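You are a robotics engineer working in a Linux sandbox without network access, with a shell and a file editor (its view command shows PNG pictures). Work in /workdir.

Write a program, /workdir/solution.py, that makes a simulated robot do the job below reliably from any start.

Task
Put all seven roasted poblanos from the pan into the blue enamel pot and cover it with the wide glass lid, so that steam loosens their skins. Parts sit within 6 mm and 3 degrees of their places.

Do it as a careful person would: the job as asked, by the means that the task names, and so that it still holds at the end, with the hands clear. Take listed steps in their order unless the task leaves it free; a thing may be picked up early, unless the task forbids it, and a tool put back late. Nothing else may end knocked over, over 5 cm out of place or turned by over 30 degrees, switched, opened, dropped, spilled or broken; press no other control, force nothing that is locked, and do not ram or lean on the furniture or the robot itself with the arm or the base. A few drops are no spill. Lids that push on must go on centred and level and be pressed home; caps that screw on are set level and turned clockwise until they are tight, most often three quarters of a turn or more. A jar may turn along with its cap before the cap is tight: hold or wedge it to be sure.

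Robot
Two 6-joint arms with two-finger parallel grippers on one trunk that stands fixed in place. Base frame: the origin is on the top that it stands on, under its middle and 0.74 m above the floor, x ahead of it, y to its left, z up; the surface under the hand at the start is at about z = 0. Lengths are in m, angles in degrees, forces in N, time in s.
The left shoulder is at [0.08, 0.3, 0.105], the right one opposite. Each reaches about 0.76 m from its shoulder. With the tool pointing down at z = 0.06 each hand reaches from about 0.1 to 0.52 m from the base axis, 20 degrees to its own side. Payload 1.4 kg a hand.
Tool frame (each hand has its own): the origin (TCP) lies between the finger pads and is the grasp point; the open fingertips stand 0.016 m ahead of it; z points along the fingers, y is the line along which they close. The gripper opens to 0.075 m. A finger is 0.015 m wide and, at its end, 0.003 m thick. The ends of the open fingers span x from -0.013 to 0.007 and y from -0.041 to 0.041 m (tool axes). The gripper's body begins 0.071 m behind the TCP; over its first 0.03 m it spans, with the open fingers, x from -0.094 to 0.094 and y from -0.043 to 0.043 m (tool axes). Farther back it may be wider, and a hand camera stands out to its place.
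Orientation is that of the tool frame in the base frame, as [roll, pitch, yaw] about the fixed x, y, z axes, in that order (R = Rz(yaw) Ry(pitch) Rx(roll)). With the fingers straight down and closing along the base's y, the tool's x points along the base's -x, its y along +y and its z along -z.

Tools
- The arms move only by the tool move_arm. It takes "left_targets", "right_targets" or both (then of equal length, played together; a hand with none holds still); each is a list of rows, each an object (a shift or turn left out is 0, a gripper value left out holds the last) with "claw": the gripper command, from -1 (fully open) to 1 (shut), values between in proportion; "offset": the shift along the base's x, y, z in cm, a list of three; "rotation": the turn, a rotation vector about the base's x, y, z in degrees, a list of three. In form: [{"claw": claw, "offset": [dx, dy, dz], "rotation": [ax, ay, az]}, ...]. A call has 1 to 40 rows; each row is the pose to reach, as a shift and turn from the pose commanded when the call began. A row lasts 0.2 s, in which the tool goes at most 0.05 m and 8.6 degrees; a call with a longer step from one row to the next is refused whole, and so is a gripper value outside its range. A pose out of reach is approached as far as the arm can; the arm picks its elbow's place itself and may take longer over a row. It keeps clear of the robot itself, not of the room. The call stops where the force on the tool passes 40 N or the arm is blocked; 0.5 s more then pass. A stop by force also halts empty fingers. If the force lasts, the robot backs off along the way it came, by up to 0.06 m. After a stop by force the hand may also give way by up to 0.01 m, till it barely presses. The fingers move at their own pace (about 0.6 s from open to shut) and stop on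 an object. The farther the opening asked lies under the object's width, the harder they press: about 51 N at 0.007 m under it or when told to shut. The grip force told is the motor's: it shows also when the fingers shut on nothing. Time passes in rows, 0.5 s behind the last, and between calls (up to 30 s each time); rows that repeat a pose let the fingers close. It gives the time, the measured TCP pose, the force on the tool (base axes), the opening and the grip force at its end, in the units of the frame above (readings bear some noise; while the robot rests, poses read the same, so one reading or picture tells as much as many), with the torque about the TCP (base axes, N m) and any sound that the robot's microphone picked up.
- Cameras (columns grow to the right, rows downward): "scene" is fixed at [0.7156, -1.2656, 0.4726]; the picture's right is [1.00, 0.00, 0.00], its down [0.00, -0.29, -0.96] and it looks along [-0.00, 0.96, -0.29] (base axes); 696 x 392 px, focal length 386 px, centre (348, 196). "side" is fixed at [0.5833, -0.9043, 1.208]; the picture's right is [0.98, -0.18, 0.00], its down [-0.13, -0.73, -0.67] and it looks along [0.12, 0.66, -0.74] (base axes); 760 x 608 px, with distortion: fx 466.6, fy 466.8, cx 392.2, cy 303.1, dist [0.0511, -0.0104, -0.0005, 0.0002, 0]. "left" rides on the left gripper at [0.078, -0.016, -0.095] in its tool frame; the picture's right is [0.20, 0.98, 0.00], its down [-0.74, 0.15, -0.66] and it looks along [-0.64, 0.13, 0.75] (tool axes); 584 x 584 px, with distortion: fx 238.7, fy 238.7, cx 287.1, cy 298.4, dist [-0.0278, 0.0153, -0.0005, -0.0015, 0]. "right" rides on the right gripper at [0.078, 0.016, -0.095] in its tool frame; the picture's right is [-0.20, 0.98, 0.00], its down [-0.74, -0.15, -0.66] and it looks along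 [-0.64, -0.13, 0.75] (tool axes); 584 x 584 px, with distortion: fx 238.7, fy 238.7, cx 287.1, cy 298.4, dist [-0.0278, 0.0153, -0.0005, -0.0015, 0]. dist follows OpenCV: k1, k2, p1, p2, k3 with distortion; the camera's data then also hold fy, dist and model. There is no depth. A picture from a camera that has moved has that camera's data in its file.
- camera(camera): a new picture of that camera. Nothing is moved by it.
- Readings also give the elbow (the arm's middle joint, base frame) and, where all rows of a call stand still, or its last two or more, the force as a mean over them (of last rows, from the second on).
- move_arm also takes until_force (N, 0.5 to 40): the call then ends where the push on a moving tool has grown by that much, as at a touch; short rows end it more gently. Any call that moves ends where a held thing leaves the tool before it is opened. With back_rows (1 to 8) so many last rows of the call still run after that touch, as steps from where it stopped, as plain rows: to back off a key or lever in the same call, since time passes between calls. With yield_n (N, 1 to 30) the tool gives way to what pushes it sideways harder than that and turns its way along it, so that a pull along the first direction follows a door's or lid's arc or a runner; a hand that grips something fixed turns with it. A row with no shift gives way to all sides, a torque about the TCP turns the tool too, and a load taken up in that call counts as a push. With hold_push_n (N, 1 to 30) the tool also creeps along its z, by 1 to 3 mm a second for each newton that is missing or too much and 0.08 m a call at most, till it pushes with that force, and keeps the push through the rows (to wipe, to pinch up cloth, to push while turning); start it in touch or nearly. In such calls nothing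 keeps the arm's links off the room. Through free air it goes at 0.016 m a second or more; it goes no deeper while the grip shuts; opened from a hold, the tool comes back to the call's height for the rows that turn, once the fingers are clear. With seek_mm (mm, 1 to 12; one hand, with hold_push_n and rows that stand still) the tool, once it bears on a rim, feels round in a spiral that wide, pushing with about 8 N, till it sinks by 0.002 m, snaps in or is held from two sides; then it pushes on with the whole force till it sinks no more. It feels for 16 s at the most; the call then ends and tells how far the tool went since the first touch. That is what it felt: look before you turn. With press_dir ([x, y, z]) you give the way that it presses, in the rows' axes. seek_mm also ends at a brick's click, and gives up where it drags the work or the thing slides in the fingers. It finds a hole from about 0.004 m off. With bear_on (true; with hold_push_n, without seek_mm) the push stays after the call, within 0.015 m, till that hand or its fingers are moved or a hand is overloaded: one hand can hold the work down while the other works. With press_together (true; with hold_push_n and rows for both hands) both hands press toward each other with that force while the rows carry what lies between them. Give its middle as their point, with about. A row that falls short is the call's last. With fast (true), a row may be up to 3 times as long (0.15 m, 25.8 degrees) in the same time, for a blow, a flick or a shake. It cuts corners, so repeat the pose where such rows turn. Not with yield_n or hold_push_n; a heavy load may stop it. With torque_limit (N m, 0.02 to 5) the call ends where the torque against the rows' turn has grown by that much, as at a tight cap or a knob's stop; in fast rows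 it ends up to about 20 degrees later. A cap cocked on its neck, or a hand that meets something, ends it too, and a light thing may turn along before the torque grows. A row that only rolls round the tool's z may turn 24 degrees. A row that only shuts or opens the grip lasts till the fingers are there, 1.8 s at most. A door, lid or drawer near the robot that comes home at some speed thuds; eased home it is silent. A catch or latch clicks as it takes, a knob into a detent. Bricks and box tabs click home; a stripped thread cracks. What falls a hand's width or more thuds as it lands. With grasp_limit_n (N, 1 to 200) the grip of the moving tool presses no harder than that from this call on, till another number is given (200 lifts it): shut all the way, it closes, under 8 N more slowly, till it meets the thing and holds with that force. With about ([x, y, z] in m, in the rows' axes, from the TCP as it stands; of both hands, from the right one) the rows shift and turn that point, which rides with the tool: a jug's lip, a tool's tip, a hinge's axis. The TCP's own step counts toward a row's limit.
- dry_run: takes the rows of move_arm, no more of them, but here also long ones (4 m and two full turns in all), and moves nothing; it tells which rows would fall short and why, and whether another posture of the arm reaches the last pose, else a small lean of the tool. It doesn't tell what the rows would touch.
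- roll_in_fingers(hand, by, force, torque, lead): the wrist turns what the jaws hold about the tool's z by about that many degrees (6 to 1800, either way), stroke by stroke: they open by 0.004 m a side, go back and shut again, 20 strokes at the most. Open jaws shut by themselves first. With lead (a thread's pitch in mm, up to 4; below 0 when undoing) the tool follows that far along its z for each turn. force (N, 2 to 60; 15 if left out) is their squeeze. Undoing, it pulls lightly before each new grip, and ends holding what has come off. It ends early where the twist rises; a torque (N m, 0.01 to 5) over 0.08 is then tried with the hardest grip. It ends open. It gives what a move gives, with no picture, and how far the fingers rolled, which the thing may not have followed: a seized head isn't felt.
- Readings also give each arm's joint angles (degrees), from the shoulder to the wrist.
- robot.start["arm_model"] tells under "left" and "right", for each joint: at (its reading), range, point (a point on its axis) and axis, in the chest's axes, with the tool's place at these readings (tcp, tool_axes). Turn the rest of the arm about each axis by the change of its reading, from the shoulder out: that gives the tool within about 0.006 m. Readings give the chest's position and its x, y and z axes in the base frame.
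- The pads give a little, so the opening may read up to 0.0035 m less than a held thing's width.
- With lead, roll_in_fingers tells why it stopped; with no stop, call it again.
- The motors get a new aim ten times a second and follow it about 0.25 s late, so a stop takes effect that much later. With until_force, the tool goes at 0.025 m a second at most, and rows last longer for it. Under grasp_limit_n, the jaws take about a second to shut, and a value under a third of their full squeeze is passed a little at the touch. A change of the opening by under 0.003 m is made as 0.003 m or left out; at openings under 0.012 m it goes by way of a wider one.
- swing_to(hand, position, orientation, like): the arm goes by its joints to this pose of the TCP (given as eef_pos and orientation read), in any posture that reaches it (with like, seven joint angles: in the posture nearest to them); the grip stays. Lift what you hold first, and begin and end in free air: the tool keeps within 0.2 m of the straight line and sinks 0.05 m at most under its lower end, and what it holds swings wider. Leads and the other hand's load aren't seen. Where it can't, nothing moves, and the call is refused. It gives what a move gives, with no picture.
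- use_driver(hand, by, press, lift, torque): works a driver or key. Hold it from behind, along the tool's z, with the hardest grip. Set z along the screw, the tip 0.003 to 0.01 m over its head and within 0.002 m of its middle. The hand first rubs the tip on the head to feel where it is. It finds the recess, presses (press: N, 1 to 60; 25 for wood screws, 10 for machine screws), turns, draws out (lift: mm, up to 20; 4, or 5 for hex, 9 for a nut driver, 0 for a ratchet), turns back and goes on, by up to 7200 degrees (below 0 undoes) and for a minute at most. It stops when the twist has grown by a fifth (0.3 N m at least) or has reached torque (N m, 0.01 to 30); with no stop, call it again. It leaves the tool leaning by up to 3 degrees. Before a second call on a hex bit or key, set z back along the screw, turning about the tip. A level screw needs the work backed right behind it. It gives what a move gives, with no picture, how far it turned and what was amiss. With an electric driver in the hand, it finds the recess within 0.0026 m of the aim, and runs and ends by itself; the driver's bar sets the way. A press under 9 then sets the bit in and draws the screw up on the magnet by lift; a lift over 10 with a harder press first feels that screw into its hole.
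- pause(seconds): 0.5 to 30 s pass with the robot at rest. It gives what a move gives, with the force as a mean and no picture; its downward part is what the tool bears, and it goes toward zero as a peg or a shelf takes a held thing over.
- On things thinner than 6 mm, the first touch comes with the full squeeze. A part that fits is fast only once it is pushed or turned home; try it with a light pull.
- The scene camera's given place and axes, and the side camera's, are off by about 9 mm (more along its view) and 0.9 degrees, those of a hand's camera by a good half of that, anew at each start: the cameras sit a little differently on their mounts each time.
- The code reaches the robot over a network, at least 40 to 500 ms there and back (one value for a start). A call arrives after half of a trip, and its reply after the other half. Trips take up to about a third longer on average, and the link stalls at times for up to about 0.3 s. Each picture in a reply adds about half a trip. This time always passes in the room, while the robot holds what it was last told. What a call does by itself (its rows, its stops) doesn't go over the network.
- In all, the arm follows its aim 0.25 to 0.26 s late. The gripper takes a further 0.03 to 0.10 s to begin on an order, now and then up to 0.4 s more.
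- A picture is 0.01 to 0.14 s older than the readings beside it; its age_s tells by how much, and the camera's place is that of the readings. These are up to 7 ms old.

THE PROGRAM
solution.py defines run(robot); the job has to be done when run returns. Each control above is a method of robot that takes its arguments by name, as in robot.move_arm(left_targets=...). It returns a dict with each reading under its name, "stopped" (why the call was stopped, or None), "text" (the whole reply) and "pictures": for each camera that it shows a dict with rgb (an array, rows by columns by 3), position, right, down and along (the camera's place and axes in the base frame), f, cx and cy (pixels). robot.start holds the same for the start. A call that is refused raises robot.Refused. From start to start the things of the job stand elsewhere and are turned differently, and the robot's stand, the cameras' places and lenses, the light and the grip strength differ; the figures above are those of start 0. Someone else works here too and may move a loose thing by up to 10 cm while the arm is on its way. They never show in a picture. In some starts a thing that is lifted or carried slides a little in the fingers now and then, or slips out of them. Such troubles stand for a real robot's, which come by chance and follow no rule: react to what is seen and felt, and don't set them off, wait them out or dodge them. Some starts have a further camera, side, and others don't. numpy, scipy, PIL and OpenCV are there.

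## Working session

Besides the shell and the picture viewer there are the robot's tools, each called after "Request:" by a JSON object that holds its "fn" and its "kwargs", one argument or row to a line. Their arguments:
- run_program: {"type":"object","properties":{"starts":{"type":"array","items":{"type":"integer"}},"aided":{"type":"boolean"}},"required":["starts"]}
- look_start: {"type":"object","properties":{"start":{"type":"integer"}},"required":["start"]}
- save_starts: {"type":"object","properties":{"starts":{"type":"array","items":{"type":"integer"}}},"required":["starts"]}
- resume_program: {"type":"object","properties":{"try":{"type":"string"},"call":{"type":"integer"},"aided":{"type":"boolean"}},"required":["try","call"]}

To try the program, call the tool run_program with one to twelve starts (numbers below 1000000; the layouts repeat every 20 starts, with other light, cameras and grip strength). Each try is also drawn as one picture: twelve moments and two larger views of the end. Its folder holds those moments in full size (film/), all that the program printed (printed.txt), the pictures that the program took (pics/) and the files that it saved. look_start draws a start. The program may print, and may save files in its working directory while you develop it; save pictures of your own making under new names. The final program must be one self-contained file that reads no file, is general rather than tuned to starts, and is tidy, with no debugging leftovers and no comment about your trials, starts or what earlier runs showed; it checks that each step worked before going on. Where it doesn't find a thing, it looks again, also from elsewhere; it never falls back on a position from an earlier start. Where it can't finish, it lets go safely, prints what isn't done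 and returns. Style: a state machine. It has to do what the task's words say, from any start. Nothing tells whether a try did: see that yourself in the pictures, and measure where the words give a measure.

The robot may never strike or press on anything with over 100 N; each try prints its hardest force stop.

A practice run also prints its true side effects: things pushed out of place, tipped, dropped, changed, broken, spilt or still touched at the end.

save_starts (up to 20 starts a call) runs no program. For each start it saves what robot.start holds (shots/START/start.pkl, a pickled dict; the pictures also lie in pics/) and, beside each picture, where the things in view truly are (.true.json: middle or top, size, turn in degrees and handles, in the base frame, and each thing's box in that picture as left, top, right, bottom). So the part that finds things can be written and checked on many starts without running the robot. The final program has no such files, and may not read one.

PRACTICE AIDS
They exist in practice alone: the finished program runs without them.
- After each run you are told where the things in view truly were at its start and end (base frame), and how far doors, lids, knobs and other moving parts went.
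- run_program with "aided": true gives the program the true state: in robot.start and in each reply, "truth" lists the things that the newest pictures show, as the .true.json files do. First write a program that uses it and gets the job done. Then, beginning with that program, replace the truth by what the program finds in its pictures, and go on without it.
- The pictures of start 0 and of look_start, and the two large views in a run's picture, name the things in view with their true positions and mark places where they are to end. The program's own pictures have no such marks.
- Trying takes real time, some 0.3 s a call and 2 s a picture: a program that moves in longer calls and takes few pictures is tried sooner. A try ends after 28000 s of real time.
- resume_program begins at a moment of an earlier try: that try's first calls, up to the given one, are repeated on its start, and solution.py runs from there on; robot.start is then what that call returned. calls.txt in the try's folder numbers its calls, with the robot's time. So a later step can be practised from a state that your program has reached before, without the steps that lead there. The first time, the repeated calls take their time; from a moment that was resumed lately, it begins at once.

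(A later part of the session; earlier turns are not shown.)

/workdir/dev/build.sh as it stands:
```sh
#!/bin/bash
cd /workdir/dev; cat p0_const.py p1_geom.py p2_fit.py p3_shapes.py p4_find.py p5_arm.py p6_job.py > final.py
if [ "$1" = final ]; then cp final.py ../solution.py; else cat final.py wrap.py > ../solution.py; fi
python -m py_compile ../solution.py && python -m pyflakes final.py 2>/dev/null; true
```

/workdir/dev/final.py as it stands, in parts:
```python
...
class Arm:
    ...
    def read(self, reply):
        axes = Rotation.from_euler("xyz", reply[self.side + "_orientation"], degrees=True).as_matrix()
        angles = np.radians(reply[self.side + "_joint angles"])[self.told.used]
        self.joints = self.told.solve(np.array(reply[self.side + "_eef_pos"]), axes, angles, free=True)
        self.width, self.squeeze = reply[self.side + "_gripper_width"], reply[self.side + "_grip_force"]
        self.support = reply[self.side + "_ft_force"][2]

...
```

```bash
cd /workdir/runs; for f in 047_*/dev.log; do awk -v f=$f '/^STATE/{st=$2} /find_pot None|fit_lid None|refit_pot_wall None|EXC/{print st, $1, $2}' $f; done | sort | uniq -c; echo; grep -l "fell short" */dev.log | tail; echo; grep -A45 "^STATE seat_lid" 047_start566982/dev.log | grep "REL\|move" | cut -c1-170; echo; grep -n -B3 -A22 "fell short" 047_start555860/dev.log | cut -c1-200; sed -n 130,140p 047_start555860/calls.txt
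```

```text
     20 find_lid fit_lid None
      1 lift EXC Trouble('stopped
      1 release EXC Trouble('the

018_start16/dev.log
029_start20/dev.log
031_start20/dev.log
047_start555860/dev.log

   move l ok goal [ 0.355 -0.023  0.208] err [ 0.  -1.8 -6.3] lean 24 roll -0 w 0.0387 F [-4.0, 6.1, -11.0] call 194
      REL (array([  7.4,   8.7, 138.8]), array([0.5, 1. ])) []
   move l ok goal [ 0.347 -0.034  0.185] err [ -3.4   4.5 -11.6] lean 24 roll 1 w 0.0387 F [7.4, -6.6, -2.2] call 196
      REL (array([ -4.7,   6. , 109.4]), array([1.6, 1.6])) []
   move l ok goal [ 0.347 -0.034  0.186] err [ 2.3 -1.   0.7] lean 23 roll 1 w 0.0387 F [0.0, 1.1, -9.2] call 198
      REL (array([  1.8,  -1.2, 122.1]), array([-0.2, -0.2])) []
   move l ok goal [ 0.347 -0.034  0.187] err [-0.3 -0.3 -1. ] lean 24 roll 1 w 0.0387 F [5.9, -5.8, -2.3] call 200
      REL (array([  0. ,  -0.5, 121.3]), array([0.1, 0. ])) []
   move l ok goal [ 0.347 -0.033  0.157] err [-2.7  2.8 14.2] lean 23 roll 2 w 0.0387 F [5.9, -2.8, 2.7] call 202
      REL (array([ -3.8,   5.3, 106.4]), array([1.4, 1.2])) []
   move l ok goal [ 0.347 -0.035  0.156] err [-2.9  4.5 15. ] lean 26 roll 2 w 0.0387 F [5.9, -3.1, 3.4] call 204
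      REL (array([ -3.7,   5.4, 106.3]), array([1.5, 1.2])) []
   move l ok goal [ 0.347 -0.035  0.187] err [-3.1  1.3 -2.4] lean 29 roll 2 w 0.0387 F [-3.8, 4.3, -10.3] call 206
      REL (array([ -2.7,   0.6, 119.1]), array([0.6, 0.5])) []
   move l ok goal [ 0.347 -0.035  0.188] err [ 1.1 -0.5  1.5] lean 29 roll 2 w 0.0387 F [-6.5, 5.1, -11.3] call 208
      REL (array([ -0.2,  -3.9, 124. ]), array([-0.1,  0.1])) []
   move l ok goal [ 0.349 -0.032  0.187] err [-0.6  0.  -0.9] lean 29 roll 2 w 0.0387 F [3.5, -6.2, -1.0] call 210
      REL (array([ -0.4,   0.3, 119.8]), array([0.4, 0.8])) []

168-      handle_direction None
169-STATE release t 256.0 call 131 skewR [ 5.4 -1.3  0.2] -0.0048 w 0.049 gf 8.9 in 4
170-   move r ok goal [0.412 0.027 0.092] err [11.3 11.7  2.7] lean 0 roll -78 w 0.0476 F [-7.9, -7.0, -5.2] call 133
171:   EXC Trouble('the right hand fell short')
172-STATE recover t 270.1 call 135 skewR [ 5.4 -1.3  0.2] -0.0048 w 0.0636 gf 0.1 in 5
173-   move r ok goal [0.425 0.04  0.185] err [-4.1 -4.6 -5.7] lean 17 roll -78 w 0.0636 F [3.7, 3.6, 2.3] call 136
174-STATE inspect_pot t 272.0 call 136 skewR [ 5.4 -1.3  0.2] -0.0048 w 0.0636 gf 0.0 in 5
175-   move r ok goal [ 0.311 -0.036  0.186] err [-3.2 -6.6  0.1] lean 5 roll -72 w 0.0748 F [3.7, 3.2, 3.1] call 137
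176-   look 24 right
177-      find_pot (array([ 0.3405,  0.0008,  0.0014, -0.0001, -0.0079]), 0.92)
178-      handle_direction -15
179-STATE approach t 274.3 call 138 skewR [ 5.4 -1.4  0.1] -0.0048 w 0.0748 gf 0.0 in 5
180-STATE survey t 274.3 call 138 skewR [ 5.4 -1.4  0.1] -0.0048 w 0.0748 gf 0.0 in 5
181-   move r ok goal [0.345 0.059 0.282] err [-1.  -2.2 -0.1] lean 23 roll -114 w 0.0748 F [-2.3, -6.7, -5.5] call 139
182-   look 25 right
183-      find_poblanos 
184-STATE survey t 277.6 call 140 skewR [ 5.4 -1.4  0.1] -0.0048 w 0.0748 gf 0.0 in 5
185-   move r ok goal [ 0.33  -0.256  0.29 ] err [-0.6  0.9  2.6] lean 22 roll -114 w 0.0748 F [1.4, 1.7, 4.4] call 141
186-   look 26 right
187-      find_poblanos (0.369 -0.435 260 m0.87) (0.455 -0.417 90 m0.69)
188-STATE approach t 281.5 call 142 skewR [ 5.4 -1.4  0.1] -0.0048 w 0.0748 gf 0.0 in 5
189-   move r ok goal [ 0.369 -0.438  0.105] err [ 0.5 -0.1  0.2] lean 0 roll -96 w 0.0748 F [3.6, 0.5, 1.8] call 143
190-   look 27 right
191-      find_poblanos (0.371 -0.451 265 m0.94) (0.451 -0.441 95 m0.71)
192-   move r ok goal [ 0.371 -0.454  0.067] err [ 1.7 -1.1 -0.8] lean 0 roll -104 w 0.0748 F [0.1, 1.0, 2.5] call 145
193-   look 28 right
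130 256.0 s move_arm
131 256.1 s camera
132 265.6 s move_arm
133 267.7 s move_arm
134 269.2 s move_arm
135 270.1 s swing_to
136 272.0 s move_arm
137 274.3 s move_arm
138 274.5 s camera
139 277.6 s move_arm
140 277.8 s camera
```

```bash
cd /workdir/dev; ./build.sh final; cmp ../solution.py final.py && echo same; grep -n "open(\|pickle\|truth\|print(" ../solution.py; python -c "print([s%20 for s in [620109,631230,642351,653472,664593,675614,686735,697856,708918,719027,720137,731259]])"
```

```text
same
1035:        print(f"Not done, because {reason}: {self.delivered} of {POBLANOS} poblanos are known to be in the pot, "
[9, 10, 11, 12, 13, 14, 15, 16, 18, 7, 17, 19]
```

Request:
{"fn": "run_program", "kwargs": {
  "starts": [620109,631230,642351,653472,664593,675614,686735,697856,708918,719027,720137,731259],
  "aided": false
}}

```text
start 620109: the program ran to its end; ended at 417 s after 235 calls; force stops 0; side effects: none; picture: runs/048_start620109/film.png
truly, at the start (base frame, m): blue enamel pot middle [0.4, -0.02, 0.055], turned 165.0 degrees; roasted poblano middle [0.541, -0.293, 0.021], turned -156.0 degrees; roasted poblano middle [0.465, -0.277, 0.021], turned 13.0 degrees; roasted poblano middle [0.385, -0.292, 0.021], turned -159.0 degrees; roasted poblano middle [0.305, -0.292, 0.021], turned -169.0 degrees; roasted poblano middle [0.508, -0.419, 0.021], turned 28.0 degrees; roasted poblano middle [0.422, -0.434, 0.021], turned -170.0 degrees; roasted poblano middle [0.339, -0.419, 0.021], turned 23.0 degrees; wide glass lid middle [0.437, 0.326, 0.03], turned 95.0 degrees; roasting pan middle [0.424, -0.357, 0.007], turned 90.0 degrees; mill spindle middle [0.305, -0.598, 0.098], turned 90.0 degrees; spindle block middle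 [0.305, -0.62, 0.019], turned 90.0 degrees; crank washer middle [0.305, -0.648, 0.039], turned 90.0 degrees; clay dish middle [0.16, -0.605, 0.019], turned 90.0 degrees; slotted divider middle [0.369, 0.27, -0.31], turned 90.0 degrees; corn husk tamale middle [0.351, -0.152, -0.284], turned 90.0 degrees
truly, at the end (base frame, m): blue enamel pot middle [0.4, -0.02, 0.055], turned 165.0 degrees; roasted poblano middle [0.316, -0.052, 0.025], turned 26.0 degrees; roasted poblano middle [0.388, -0.048, 0.021], turned 42.0 degrees; roasted poblano middle [0.448, 0.023, 0.021], turned 5.0 degrees; roasted poblano middle [0.345, 0.031, 0.021], turned -76.0 degrees; roasted poblano middle [0.414, 0.091, 0.027], turned -88.0 degrees; roasted poblano middle [0.51, 0.004, 0.017], turned -132.0 degrees; roasted poblano middle [0.444, -0.046, 0.021], turned -131.0 degrees; wide glass lid middle [0.4, -0.02, 0.132], turned 49.0 degrees; roasting pan middle [0.424, -0.357, 0.007], turned 90.0 degrees; mill spindle middle [0.305, -0.598, 0.098], turned 90.0 degrees

start 631230: the program ran to its end; ended at 399 s after 220 calls; force stops 0; side effects: none; picture: runs/048_start631230/film.png
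truly, at the start (base frame, m): blue enamel pot middle [0.26, 0.036, 0.055], turned 6.0 degrees; roasted poblano middle [0.483, -0.238, 0.021], turned -156.0 degrees; roasted poblano middle [0.407, -0.222, 0.021], turned 12.0 degrees; roasted poblano middle [0.326, -0.236, 0.021], turned -159.0 degrees; roasted poblano middle [0.247, -0.235, 0.021], turned -169.0 degrees; roasted poblano middle [0.449, -0.364, 0.021], turned 27.0 degrees; roasted poblano middle [0.362, -0.378, 0.021], turned -170.0 degrees; roasted poblano middle [0.28, -0.362, 0.021], turned 22.0 degrees; wide glass lid middle [0.405, 0.371, 0.03], turned 92.0 degrees; roasting pan middle [0.365, -0.301, 0.007], turned 89.0 degrees; mill spindle middle [0.255, -0.548, 0.098], turned 90.0 degrees; spindle block middle [0.255, -0.57, 0.019], turned 90.0 degrees; crank washer middle [0.255, -0.598, 0.039], turned 90.0 degrees; clay dish middle [0.11, -0.555, 0.019], turned 90.0 degrees; nylon bush middle [0.195, -0.652, 0.012], turned 90.0 degrees; wing nut middle [0.275, -0.7, 0.01], turned -170.0 degrees
truly, at the end (base frame, m): blue enamel pot middle [0.26, 0.036, 0.055], turned 6.0 degrees; roasted poblano middle [0.371, 0.07, 0.022], turned -144.0 degrees; roasted poblano middle [0.282, 0.019, 0.021], turned -72.0 degrees; roasted poblano middle [0.194, 0.027, 0.021], turned 175.0 degrees; roasted poblano middle [0.231, 0.088, 0.021], turned 50.0 degrees; roasted poblano middle [0.244, -0.033, 0.021], turned 113.0 degrees; roasted poblano middle [0.278, 0.098, 0.021], turned -122.0 degrees; roasted poblano middle [0.352, 0.02, 0.026], turned -167.0 degrees; wide glass lid middle [0.26, 0.036, 0.132], turned 33.0 degrees; roasting pan middle [0.365, -0.301, 0.007], turned 89.0 degrees; mill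 spindle middle [0.255, -0.548, 0.098], turned 90.0 degrees

start 642351: the program ran to its end; ended at 390 s after 215 calls; force stops 0; side effects: none; picture: runs/048_start642351/film.png
truly, at the start (base frame, m): blue enamel pot middle [0.4, 0.08, 0.055], turned 165.0 degrees; roasted poblano middle [0.554, -0.197, 0.021], turned -157.0 degrees; roasted poblano middle [0.478, -0.18, 0.021], turned 11.0 degrees; roasted poblano middle [0.398, -0.193, 0.021], turned -160.0 degrees; roasted poblano middle [0.318, -0.19, 0.021], turned -170.0 degrees; roasted poblano middle [0.518, -0.323, 0.021], turned 26.0 degrees; roasted poblano middle [0.431, -0.335, 0.021], turned -171.0 degrees; roasted poblano middle [0.348, -0.318, 0.021], turned 21.0 degrees; wide glass lid middle [0.425, 0.423, 0.03], turned 89.0 degrees; roasting pan middle [0.435, -0.258, 0.007], turned 88.0 degrees; mill spindle middle [0.305, -0.498, 0.098], turned 90.0 degrees; spindle block middle [0.305, -0.52, 0.019], turned 90.0 degrees; clay dish middle [0.16, -0.505, 0.019], turned 90.0 degrees; nylon bush middle [0.245, -0.602, 0.012], turned 90.0 degrees; feed worm middle [0.255, -0.665, 0.017], turned 90.0 degrees; corn husk tamale middle [0.351, 0.152, -0.284], turned 90.0 degrees
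truly, at the end (base frame, m): blue enamel pot middle [0.4, 0.08, 0.055], turned 165.0 degrees; roasted poblano middle [0.511, 0.055, 0.017], turned -156.0 degrees; roasted poblano middle [0.41, 0.187, 0.027], turned -80.0 degrees; roasted poblano middle [0.353, 0.056, 0.021], turned -119.0 degrees; roasted poblano middle [0.436, 0.026, 0.021], turned 68.0 degrees; roasted poblano middle [0.361, 0.111, 0.021], turned 56.0 degrees; roasted poblano middle [0.426, 0.1, 0.021], turned -115.0 degrees; roasted poblano middle [0.47, 0.142, 0.021], turned 86.0 degrees; wide glass lid middle [0.399, 0.081, 0.132], turned 36.0 degrees; roasting pan middle [0.435, -0.258, 0.007], turned 88.0 degrees; mill spindle middle [0.305, -0.498, 0.098], turned 90.0 degrees

start 653472: the program ran to its end; ended at 387 s after 205 calls; force stops 0; side effects: none; picture: runs/048_start653472/film.png
truly, at the start (base frame, m): blue enamel pot middle [0.337, 0.084, 0.055], turned 169.0 degrees; roasted poblano middle [0.497, -0.194, 0.021], turned -154.0 degrees; roasted poblano middle [0.421, -0.181, 0.021], turned 14.0 degrees; roasted poblano middle [0.341, -0.198, 0.021], turned -157.0 degrees; roasted poblano middle [0.262, -0.2, 0.021], turned -167.0 degrees; roasted poblano middle [0.468, -0.322, 0.021], turned 29.0 degrees; roasted poblano middle [0.382, -0.339, 0.021], turned -168.0 degrees; roasted poblano middle [0.299, -0.326, 0.021], turned 24.0 degrees; wide glass lid middle [0.364, 0.423, 0.03], turned 94.0 degrees; roasting pan middle [0.382, -0.261, 0.007], turned 91.0 degrees; mill spindle middle [0.255, -0.498, 0.098], turned 90.0 degrees; spindle block middle [0.255, -0.52, 0.019], turned 90.0 degrees; clay dish middle [0.11, -0.505, 0.019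], turned 90.0 degrees; nylon bush middle [0.195, -0.602, 0.012], turned 90.0 degrees; wing nut middle [0.275, -0.65, 0.01], turned -170.0 degrees; feed worm middle [0.205, -0.665, 0.017], turned 90.0 degrees
truly, at the end (base frame, m): blue enamel pot middle [0.337, 0.084, 0.055], turned 169.0 degrees; roasted poblano middle [0.291, 0.018, 0.034], turned 0.0 degrees; roasted poblano middle [0.413, 0.058, 0.021], turned 70.0 degrees; roasted poblano middle [0.338, 0.019, 0.021], turned -24.0 degrees; roasted poblano middle [0.447, 0.128, 0.023], turned 175.0 degrees; roasted poblano middle [0.295, 0.14, 0.021], turned -123.0 degrees; roasted poblano middle [0.375, 0.144, 0.021], turned -43.0 degrees; roasted poblano middle [0.277, 0.074, 0.021], turned 82.0 degrees; wide glass lid middle [0.336, 0.084, 0.132], turned 33.0 degrees; roasting pan middle [0.382, -0.261, 0.007], turned 91.0 degrees; mill spindle middle [0.255, -0.498, 0.098], turned 90.0 degrees; spindle block middle [0.255, -0.52, 0.019], turned 90.0 degrees; clay dish middle [0.11, -0.505, 0.019], turned 90.0 degrees

start 664593: the program ran to its end; ended at 407 s after 211 calls; force stops 0; side effects: none; picture: runs/048_start664593/film.png
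truly, at the start (base frame, m): blue enamel pot middle [0.356, -0.024, 0.055], turned 174.0 degrees; roasted poblano middle [0.537, -0.286, 0.021], turned -156.0 degrees; roasted poblano middle [0.461, -0.27, 0.021], turned 13.0 degrees; roasted poblano middle [0.381, -0.286, 0.021], turned -159.0 degrees; roasted poblano middle [0.301, -0.285, 0.021], turned -169.0 degrees; roasted poblano middle [0.505, -0.412, 0.021], turned 28.0 degrees; roasted poblano middle [0.418, -0.427, 0.021], turned -170.0 degrees; roasted poblano middle [0.335, -0.412, 0.021], turned 23.0 degrees; wide glass lid middle [0.418, 0.321, 0.03], turned 95.0 degrees; mill spindle middle [0.305, -0.598, 0.098], turned 90.0 degrees; clay dish middle [0.16, -0.605, 0.019], turned 90.0 degrees; spindle block middle [0.305, -0.62, 0.019], turned 90.0 degrees; crank washer middle [0.305, -0.648, 0.039], turned 90.0 degrees; nylon bush middle [0.245, -0.702, 0.012], turned 90.0 degrees; bearing bridge middle [0.05, -0.69, 0.007], turned 90.0 degrees; feed worm middle [0.255, -0.765, 0.017], turned 90.0 degrees
truly, at the end (base frame, m): blue enamel pot middle [0.356, -0.024, 0.055], turned 174.0 degrees; roasted poblano middle [0.325, 0.046, 0.021], turned 123.0 degrees; roasted poblano middle [0.397, -0.092, 0.021], turned -27.0 degrees; roasted poblano middle [0.356, 0.01, 0.021], turned -77.0 degrees; roasted poblano middle [0.322, -0.087, 0.021], turned -41.0 degrees; roasted poblano middle [0.28, -0.029, 0.021], turned -113.0 degrees; roasted poblano middle [0.428, -0.035, 0.029], turned 56.0 degrees; roasted poblano middle [0.433, 0.024, 0.021], turned -143.0 degrees; wide glass lid middle [0.354, -0.022, 0.132], turned 47.0 degrees; roasting pan middle [0.42, -0.35, 0.007], turned 90.0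 degrees; mill spindle middle [0.305, -0.598, 0.098], turned 90.0 degrees

start 675614: the program ran to its end; ended at 514 s after 229 calls; force stops 0; side effects: none; picture: runs/048_start675614/film.png
truly, at the start (base frame, m): blue enamel pot middle [0.35, 0.08, 0.055], turned 165.0 degrees; roasted poblano middle [0.497, -0.205, 0.021], turned -158.0 degrees; roasted poblano middle [0.422, -0.186, 0.021], turned 10.0 degrees; roasted poblano middle [0.341, -0.197, 0.021], turned -161.0 degrees; roasted poblano middle [0.262, -0.193, 0.021], turned -171.0 degrees; roasted poblano middle [0.459, -0.33, 0.021], turned 25.0 degrees; roasted poblano middle [0.372, -0.341, 0.021], turned -172.0 degrees; roasted poblano middle [0.29, -0.321, 0.021], turned 20.0 degrees; wide glass lid middle [0.401, 0.422, 0.03], turned 86.0 degrees; roasting pan middle [0.377, -0.263, 0.007], turned 87.0 degrees; mill spindle middle [0.255, -0.498, 0.098], turned 90.0 degrees; spindle block middle [0.255, -0.52, 0.019], turned 90.0 degrees; crank washer middle [0.255, -0.548, 0.039], turned 90.0 degrees; clay dish middle [0.11, -0.505, 0.019], turned 90.0 degrees; nylon bush middle [0.195, -0.602, 0.012], turned 90.0 degrees; wing nut middle [0.275, -0.65, 0.01], turned -170.0 degrees
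truly, at the end (base frame, m): blue enamel pot middle [0.35, 0.08, 0.055], turned 165.0 degrees; roasted poblano middle [0.432, 0.043, 0.027], turned 162.0 degrees; roasted poblano middle [0.391, 0.086, 0.024], turned -157.0 degrees; roasted poblano middle [0.353, 0.01, 0.021], turned -28.0 degrees; roasted poblano middle [0.357, 0.174, 0.021], turned 134.0 degrees; roasted poblano middle [0.311, 0.113, 0.021], turned 83.0 degrees; roasted poblano middle [0.279, 0.066, 0.021], turned -107.0 degrees; roasted poblano middle [0.388, 0.143, 0.021], turned -58.0 degrees; wide glass lid middle [0.349, 0.079, 0.132], turned 29.0 degrees; roasting pan middle [0.378, -0.263, 0.007], turned 87.0 degrees; mill spindle middle [0.255, -0.498, 0.098], turned 90.0 degrees

start 686735: the program ran to its end; ended at 422 s after 210 calls; force stops 0; side effects: none; picture: runs/048_start686735/film.png
truly, at the start (base frame, m): blue enamel pot middle [0.302, 0.087, 0.055], turned 171.0 degrees; roasted poblano middle [0.487, -0.202, 0.021], turned -156.0 degrees; roasted poblano middle [0.411, -0.186, 0.021], turned 12.0 degrees; roasted poblano middle [0.331, -0.2, 0.021], turned -159.0 degrees; roasted poblano middle [0.251, -0.198, 0.021], turned -169.0 degrees; roasted poblano middle [0.453, -0.328, 0.021], turned 27.0 degrees; roasted poblano middle [0.366, -0.342, 0.021], turned -170.0 degrees; roasted poblano middle [0.283, -0.325, 0.021], turned 22.0 degrees; wide glass lid middle [0.42, 0.43, 0.03], turned -2.0 degrees; roasting pan middle [0.369, -0.265, 0.007], turned 89.0 degrees; mill spindle middle [0.255, -0.498, 0.098], turned 90.0 degrees; spindle block middle [0.255, -0.52, 0.019], turned 90.0 degrees; clay dish middle [0.11, -0.505, 0.019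], turned 90.0 degrees; nylon bush middle [0.195, -0.602, 0.012], turned 90.0 degrees; feed worm middle [0.205, -0.665, 0.017], turned 90.0 degrees; corn husk tamale middle [0.301, 0.152, -0.284], turned 90.0 degrees
truly, at the end (base frame, m): blue enamel pot middle [0.304, 0.088, 0.055], turned 170.0 degrees; roasted poblano middle [0.312, 0.085, 0.034], turned 84.0 degrees; roasted poblano middle [0.267, 0.022, 0.021], turned 20.0 degrees; roasted poblano middle [0.34, 0.132, 0.021], turned -4.0 degrees; roasted poblano middle [0.295, 0.17, 0.021], turned 124.0 degrees; roasted poblano middle [0.232, 0.104, 0.021], turned -112.0 degrees; roasted poblano middle [0.389, 0.085, 0.021], turned 14.0 degrees; roasted poblano middle [0.342, 0.048, 0.021], turned -150.0 degrees; wide glass lid middle [0.304, 0.087, 0.132], turned -62.0 degrees; roasting pan middle [0.369, -0.264, 0.007], turned 89.0 degrees; mill spindle middle [0.255, -0.498, 0.098], turned 90.0 degrees

start 697856: the program ran to its end; ended at 379 s after 208 calls; force stops 0; side effects: none; picture: runs/048_start697856/film.png
truly, at the start (base frame, m): blue enamel pot middle [0.258, -0.005, 0.055], turned 175.0 degrees; roasted poblano middle [0.492, -0.279, 0.021], turned -154.0 degrees; roasted poblano middle [0.415, -0.265, 0.021], turned 14.0 degrees; roasted poblano middle [0.336, -0.282, 0.021], turned -157.0 degrees; roasted poblano middle [0.256, -0.284, 0.021], turned -167.0 degrees; roasted poblano middle [0.463, -0.406, 0.021], turned 29.0 degrees; roasted poblano middle [0.376, -0.423, 0.021], turned -168.0 degrees; roasted poblano middle [0.293, -0.41, 0.021], turned 24.0 degrees; wide glass lid middle [0.365, 0.323, 0.03], turned 95.0 degrees; roasting pan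 middle [0.377, -0.346, 0.007], turned 91.0 degrees; mill spindle middle [0.255, -0.598, 0.098], turned 90.0 degrees; spindle block middle [0.255, -0.62, 0.019], turned 90.0 degrees; crank washer middle [0.255, -0.648, 0.039], turned 90.0 degrees; slotted divider middle [0.319, 0.27, -0.31], turned 90.0 degrees; clay dish middle [0.11, -0.605, 0.019], turned 90.0 degrees; slotted divider middle [0.283, 0.27, -0.31], turned 90.0 degrees
truly, at the end (base frame, m): blue enamel pot middle [0.258, -0.005, 0.055], turned 175.0 degrees; roasted poblano middle [0.337, 0.026, 0.022], turned -179.0 degrees; roasted poblano middle [0.199, -0.007, 0.021], turned 87.0 degrees; roasted poblano middle [0.285, 0.004, 0.021], turned 59.0 degrees; roasted poblano middle [0.269, -0.078, 0.021], turned -6.0 degrees; roasted poblano middle [0.222, 0.036, 0.049], turned 70.0 degrees; roasted poblano middle [0.232, -0.056, 0.032], turned 102.0 degrees; roasted poblano middle [0.254, 0.065, 0.021], turned 106.0 degrees; wide glass lid middle [0.257, -0.004, 0.132], turned 34.0 degrees; roasting pan middle [0.377, -0.346, 0.007], turned 91.0 degrees; mill spindle middle [0.255, -0.598, 0.098], turned 90.0 degrees

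start 708918: the program ran to its end; ended at 459 s after 217 calls; force stops 0; side effects: none; picture: runs/048_start708918/film.png
truly, at the start (base frame, m): blue enamel pot middle [0.38, 0.135, 0.055], turned 168.0 degrees; roasted poblano middle [0.558, -0.145, 0.021], turned -155.0 degrees; roasted poblano middle [0.481, -0.13, 0.021], turned 13.0 degrees; roasted poblano middle [0.401, -0.146, 0.021], turned -158.0 degrees; roasted poblano middle [0.322, -0.146, 0.021], turned -168.0 degrees; roasted poblano middle [0.526, -0.272, 0.021], turned 28.0 degrees; roasted poblano middle [0.44, -0.288, 0.021], turned -169.0 degrees; roasted poblano middle [0.357, -0.273, 0.021], turned 23.0 degrees; wide glass lid middle [0.425, 0.461, 0.03], turned 90.0 degrees; roasting pan middle [0.441, -0.21, 0.007], turned 90.0 degrees; mill spindle middle [0.305, -0.448, 0.098], turned 90.0 degrees; spindle block middle [0.305, -0.47, 0.019], turned 90.0 degrees; crank washer middle [0.305, -0.498, 0.039], turned 90.0 degrees; clay dish middle [0.16, -0.455, 0.019], turned 90.0 degrees; nylon bush middle [0.245, -0.552, 0.012], turned 90.0 degrees; wing nut middle [0.325, -0.6, 0.01], turned -170.0 degrees
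truly, at the end (base frame, m): blue enamel pot middle [0.38, 0.135, 0.055], turned 168.0 degrees; roasted poblano middle [0.349, 0.085, 0.034], turned 65.0 degrees; roasted poblano middle [0.447, 0.133, 0.021], turned 78.0 degrees; roasted poblano middle [0.395, 0.094, 0.021], turned -71.0 degrees; roasted poblano middle [0.32, 0.129, 0.021], turned -178.0 degrees; roasted poblano middle [0.351, 0.19, 0.031], turned -91.0 degrees; roasted poblano middle [0.39, 0.212, 0.021], turned 15.0 degrees; roasted poblano middle [0.462, 0.191, 0.021], turned 62.0 degrees; wide glass lid middle [0.38, 0.135, 0.132], turned 36.0 degrees; roasting pan middle [0.441, -0.21, 0.007], turned 90.0 degrees; mill spindle middle [0.305, -0.448, 0.098], turned 90.0 degrees

start 719027: the program ran to its end; ended at 551 s after 273 calls; force stops 0; side effects: none; picture: runs/048_start719027/film.png
truly, at the start (base frame, m): blue enamel pot middle [0.4, 0.13, 0.055], turned 165.0 degrees; roasted poblano middle [0.547, -0.141, 0.021], turned -156.0 degrees; roasted poblano middle [0.471, -0.124, 0.021], turned 12.0 degrees; roasted poblano middle [0.391, -0.138, 0.021], turned -159.0 degrees; roasted poblano middle [0.311, -0.137, 0.021], turned -169.0 degrees; roasted poblano middle [0.513, -0.267, 0.021], turned 27.0 degrees; roasted poblano middle [0.426, -0.28, 0.021], turned -170.0 degrees; roasted poblano middle [0.344, -0.264, 0.021], turned 22.0 degrees; wide glass lid middle [0.444, 0.472, 0.03], turned 95.0 degrees; roasting pan middle [0.429, -0.203, 0.007], turned 89.0 degrees; mill spindle middle [0.305, -0.448, 0.098], turned 90.0 degrees; spindle block middle [0.305, -0.47, 0.019], turned 90.0 degrees; crank washer middle [0.305, -0.498, 0.039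], turned 90.0 degrees; clay dish middle [0.16, -0.455, 0.019], turned 90.0 degrees; nylon bush middle [0.245, -0.552, 0.012], turned 90.0 degrees; wing nut middle [0.325, -0.6, 0.01], turned -170.0 degrees
truly, at the end (base frame, m): blue enamel pot middle [0.401, 0.132, 0.055], turned 167.0 degrees; roasted poblano middle [0.487, 0.134, 0.036], turned -179.0 degrees; roasted poblano middle [0.376, 0.049, 0.021], turned 108.0 degrees; roasted poblano middle [0.421, 0.104, 0.021], turned -81.0 degrees; roasted poblano middle [0.343, 0.103, 0.027], turned 10.0 degrees; roasted poblano middle [0.341, 0.173, 0.021], turned -143.0 degrees; roasted poblano middle [0.416, 0.186, 0.021], turned 29.0 degrees; roasted poblano middle [0.481, 0.194, 0.021], turned -126.0 degrees; wide glass lid middle [0.4, 0.131, 0.132], turned 44.0 degrees; roasting pan middle [0.452, -0.22, 0.007], turned 98.0 degrees; mill spindle middle [0.305, -0.448, 0.098], turned 90.0 degrees

start 720137: the program ran to its end; ended at 462 s after 244 calls; force stops 0; side effects: none; picture: runs/048_start720137/film.png
truly, at the start (base frame, m): blue enamel pot middle [0.4, 0.13, 0.055], turned 165.0 degrees; roasted poblano middle [0.55, -0.155, 0.021], turned -159.0 degrees; roasted poblano middle [0.475, -0.135, 0.021], turned 9.0 degrees; roasted poblano middle [0.394, -0.145, 0.021], turned -162.0 degrees; roasted poblano middle [0.315, -0.14, 0.021], turned -172.0 degrees; roasted poblano middle [0.51, -0.279, 0.021], turned 24.0 degrees; roasted poblano middle [0.423, -0.289, 0.021], turned -173.0 degrees; roasted poblano middle [0.341, -0.269, 0.021], turned 19.0 degrees; wide glass lid middle [0.477, 0.489, 0.03], turned 0.0 degrees; roasting pan middle [0.43,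 -0.212, 0.007], turned 86.0 degrees; mill spindle middle [0.305, -0.448, 0.098], turned 90.0 degrees; spindle block middle [0.305, -0.47, 0.019], turned 90.0 degrees; crank washer middle [0.305, -0.498, 0.039], turned 90.0 degrees; clay dish middle [0.16, -0.455, 0.019], turned 90.0 degrees; nylon bush middle [0.245, -0.552, 0.012], turned 90.0 degrees; wing nut middle [0.325, -0.6, 0.01], turned -170.0 degrees
truly, at the end (base frame, m): blue enamel pot middle [0.4, 0.13, 0.055], turned 165.0 degrees; roasted poblano middle [0.312, 0.118, 0.026], turned -54.0 degrees; roasted poblano middle [0.388, 0.195, 0.028], turned 0.0 degrees; roasted poblano middle [0.414, 0.069, 0.021], turned 167.0 degrees; roasted poblano middle [0.455, 0.134, 0.021], turned -117.0 degrees; roasted poblano middle [0.363, 0.093, 0.021], turned 124.0 degrees; roasted poblano middle [0.453, 0.19, 0.021], turned -10.0 degrees; roasted poblano middle [0.359, 0.159, 0.021], turned 123.0 degrees; wide glass lid middle [0.399, 0.129, 0.132], turned -51.0 degrees; roasting pan middle [0.43, -0.212, 0.007], turned 86.0 degrees; mill spindle middle [0.305, -0.448, 0.098], turned 90.0 degrees

start 731259: the program ran to its end; ended at 453 s after 213 calls; force stops 0; side effects: none; picture: runs/048_start731259/film.png
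truly, at the start (base frame, m): blue enamel pot middle [0.388, 0.134, 0.055], turned -174.0 degrees; roasted poblano middle [0.541, -0.137, 0.021], turned -153.0 degrees; roasted poblano middle [0.464, -0.125, 0.021], turned 15.0 degrees; roasted poblano middle [0.385, -0.144, 0.021], turned -156.0 degrees; roasted poblano middle [0.306, -0.148, 0.021], turned -166.0 degrees; roasted poblano middle [0.515, -0.265, 0.021], turned 30.0 degrees; roasted poblano middle [0.429, -0.284, 0.021], turned -167.0 degrees; roasted poblano middle [0.345, -0.273, 0.021], turned 25.0 degrees; wide glass lid middle [0.428, 0.488, 0.03], turned -163.0 degrees; roasting pan middle [0.427, -0.207, 0.007], turned 93.0 degrees; mill spindle middle [0.305, -0.448, 0.098], turned 90.0 degrees; spindle block middle [0.305, -0.47, 0.019], turned 90.0 degrees; crank washer middle [0.305, -0.498, 0.039], turned 90.0 degrees; clay dish middle [0.16, -0.455, 0.019], turned 90.0 degrees; nylon bush middle [0.245, -0.552, 0.012], turned 90.0 degrees; wing nut middle [0.325, -0.6, 0.01], turned -170.0 degrees
truly, at the end (base frame, m): blue enamel pot middle [0.388, 0.134, 0.055], turned -174.0 degrees; roasted poblano middle [0.335, 0.082, 0.036], turned 87.0 degrees; roasted poblano middle [0.372, 0.051, 0.025], turned 121.0 degrees; roasted poblano middle [0.432, 0.209, 0.021], turned -45.0 degrees; roasted poblano middle [0.372, 0.175, 0.026], turned 36.0 degrees; roasted poblano middle [0.43, 0.09, 0.021], turned -113.0 degrees; roasted poblano middle [0.467, 0.163, 0.021], turned -46.0 degrees; roasted poblano middle [0.348, 0.124, 0.021], turned 56.0 degrees; wide glass lid middle [0.388, 0.133, 0.132], turned 141.0 degrees; roasting pan middle [0.427, -0.207, 0.007], turned 93.0 degrees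; mill spindle middle [0.305, -0.448, 0.098], turned 90.0 degrees
```

```bash
cd /workdir/runs; for d in 048_*; do echo -n "$d "; awk '{printf "%s", ($4=="camera")?"C ":($4=="move_arm"?"m":"S")}' $d/calls.txt | python -c "
import sys
out=[];n=0
for t in sys.stdin.read().split():
    n+=len(t); k=len(t.rstrip('C'))
    out.append(('%d%s@%d'%(k,'S' if 'S' in t else '',n)) if k>=6 or 'S' in t else str(k))
print(' '.join(out))"; cat $d/printed.txt; done
```

```text
048_start620109 3 1 1 1 1 1 14@29 5 1 1 13@53 4 1 1 13@76 4 1 1 13@99 5 1 1 15@125 5 1 1 1 13@151 4 1 1 19@180 5 1 1 1 1 1 1 1 7@208 1 1 1 1 1 1 1 1 1 1 1 4
048_start631230 3 1 1 1 1 1 14@29 4 1 1 13@52 4 1 1 13@75 4 1 1 14@99 4 1 1 13@122 4 1 1 13@145 5 1 1 13@169 4 1 1 1 1 1 1 1 1 1 1 1 1 6@205 1 1 1 1 1 4
048_start642351 3 1 1 1 1 1 13@28 4 1 1 14@52 4 1 1 13@75 4 1 1 13@98 4 1 1 13@121 5 1 1 13@145 4 1 1 1 1 14@173 5 1 1 1 1 1 1 1 6@200 1 1 1 1 1 4
048_start653472 3 1 1 1 1 1 13@28 4 1 1 13@51 4 1 1 13@74 4 1 1 1 14@100 4 1 1 14@124 5 1 1 13@148 4 1 1 13@171 4 1 1 1 1 1 1 1 5 1 1 4
048_start664593 3 1 1 1 1 1 13@28 4 1 1 14@52 4 1 1 16@78 4 1 1 11@99 4 1 1 13@122 5 1 1 14@147 4 1 1 13@170 5 1 1 1 1 1 1 1 1 5 1 1 1 1 4
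048_start675614 3 1 1 1 1 1 13@28 4 1 1 13@51 4 1 1 13@74 4 1 1 14@98 4 1 1 13@121 4 1 1 14@145 4 1 1 1 1 13@172 4 1 1 1 1 1 1 1 9@201 1 1 1 6@214 1 1 1 1 1 4
048_start686735 3 1 1 1 1 1 13@28 4 1 1 13@51 4 1 1 13@74 4 1 1 13@97 4 1 1 13@120 4 1 1 18@148 4 1 1 13@171 4 1 1 1 1 1 1 1 6@197 1 1 1 1 4
048_start697856 3 1 1 1 1 1 13@28 5 1 1 13@52 4 1 1 13@75 4 1 1 13@98 4 1 1 14@122 5 1 1 13@146 4 1 1 1 14@172 4 1 1 1 1 1 1 1 5 1 1 1 4
048_start708918 3 1 1 1 1 1 13@28 4 1 1 13@51 4 1 1 14@75 4 1 1 13@98 4 1 1 15@123 4 1 1 1 13@148 4 1 1 1 15@175 4 1 1 1 1 1 1 1 1 5 1 1 1 1 1 4
048_start719027 3 1 1 1 1 1 13@28 4 1 1 13@51 4 1 1 13@74 4 1 1 14@98 5 1 1 13@122 4 1 1 1 13@147 4 1 1 18@175 1 1 1 22@204 1 1 1 22@233 4 1 1 1 1 1 1 1 5 1 1 1 1 1 4
048_start720137 3 1 1 1 1 1 13@28 4 1 1 13@51 4 1 1 13@74 4 1 1 13@97 4 1 1 23@130 1 1 1 19@156 4 1 1 13@179 4 1 1 1 14@205 4 1 1 1 1 1 1 1 8@233 1 1 1 4
048_start731259 3 1 1 1 1 1 13@28 4 1 1 13@51 4 1 1 13@74 4 1 1 13@97 5 1 1 13@121 4 1 1 1 13@146 4 1 1 1 15@173 4 1 1 1 1 1 1 1 5 1 1 1 1 1 4
```

View /workdir/runs/048_start719027/film.png

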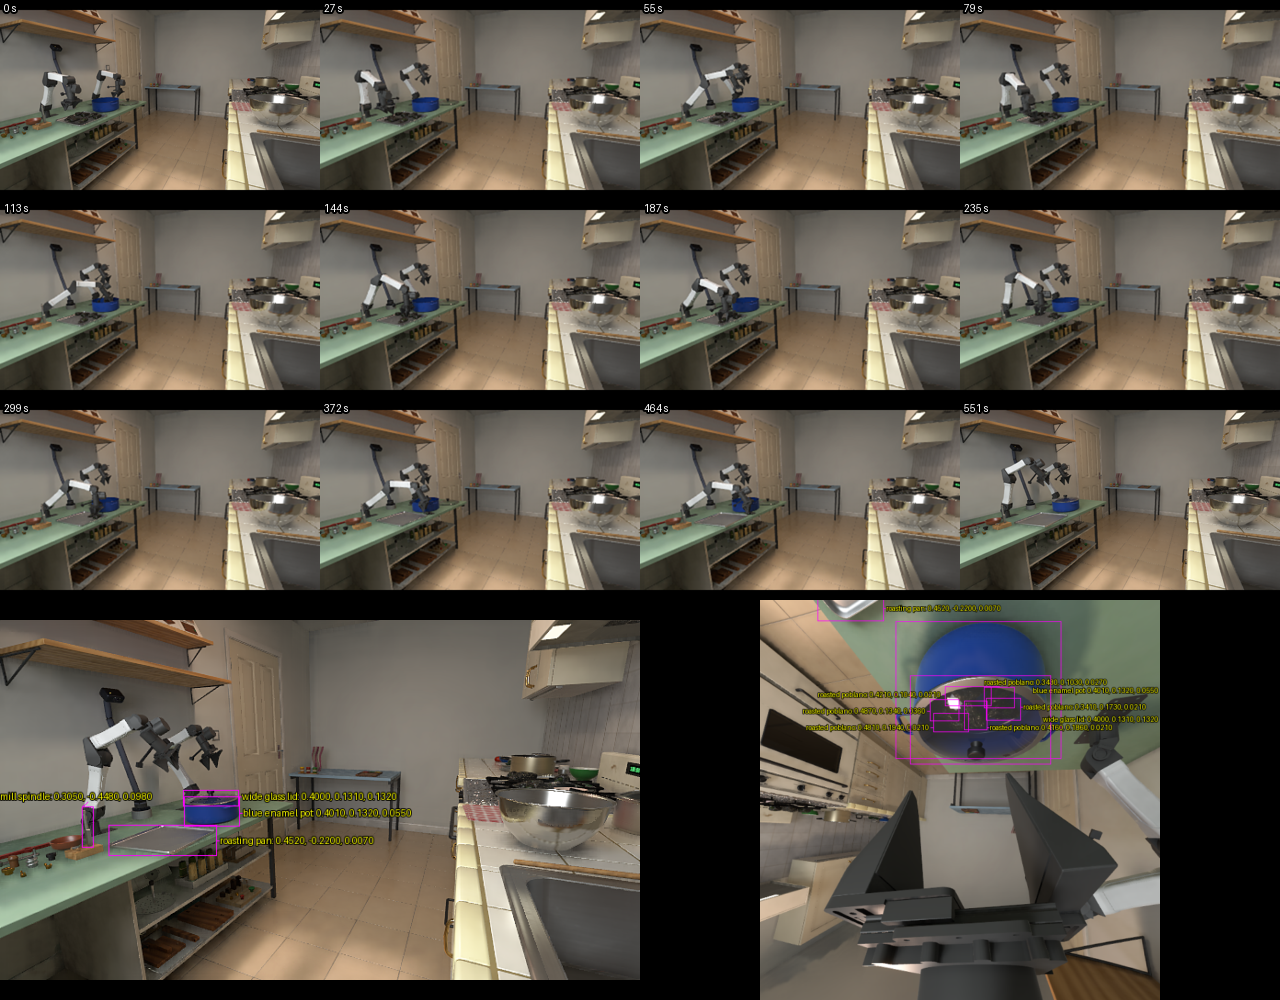

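```bash
cd /workdir; cmp solution.py dev/final.py && echo same; wc -l solution.py; python -m py_compile solution.py && echo compiles; grep -n "open(\|pickle\|truth\|imwrite\|\.save(" solution.py; ls runs | tail -15; for d in runs/048_*; do echo $d; ls $d; cat $d/printed.txt; done 2>&1 | head -120
```

```text
same
1396 solution.py
compiles
047_start599245
047_start600366
047_start611488
048_start620109
048_start631230
048_start642351
048_start653472
048_start664593
048_start675614
048_start686735
048_start697856
048_start708918
048_start719027
048_start720137
048_start731259
runs/048_start620109
calls.txt
film
film.png
pics
printed.txt
solution.py
runs/048_start631230
calls.txt
film
film.png
pics
printed.txt
solution.py
runs/048_start642351
calls.txt
film
film.png
pics
printed.txt
solution.py
runs/048_start653472
calls.txt
film
film.png
pics
printed.txt
solution.py
runs/048_start664593
calls.txt
film
film.png
pics
printed.txt
solution.py
runs/048_start675614
calls.txt
film
film.png
pics
printed.txt
solution.py
runs/048_start686735
calls.txt
film
film.png
pics
printed.txt
solution.py
runs/048_start697856
calls.txt
film
film.png
pics
printed.txt
solution.py
runs/048_start708918
calls.txt
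film
film.png
pics
printed.txt
solution.py
runs/048_start719027
calls.txt
film
film.png
pics
printed.txt
solution.py
runs/048_start720137
calls.txt
film
film.png
pics
printed.txt
solution.py
runs/048_start731259
calls.txt
film
film.png
pics
printed.txt
solution.py
```

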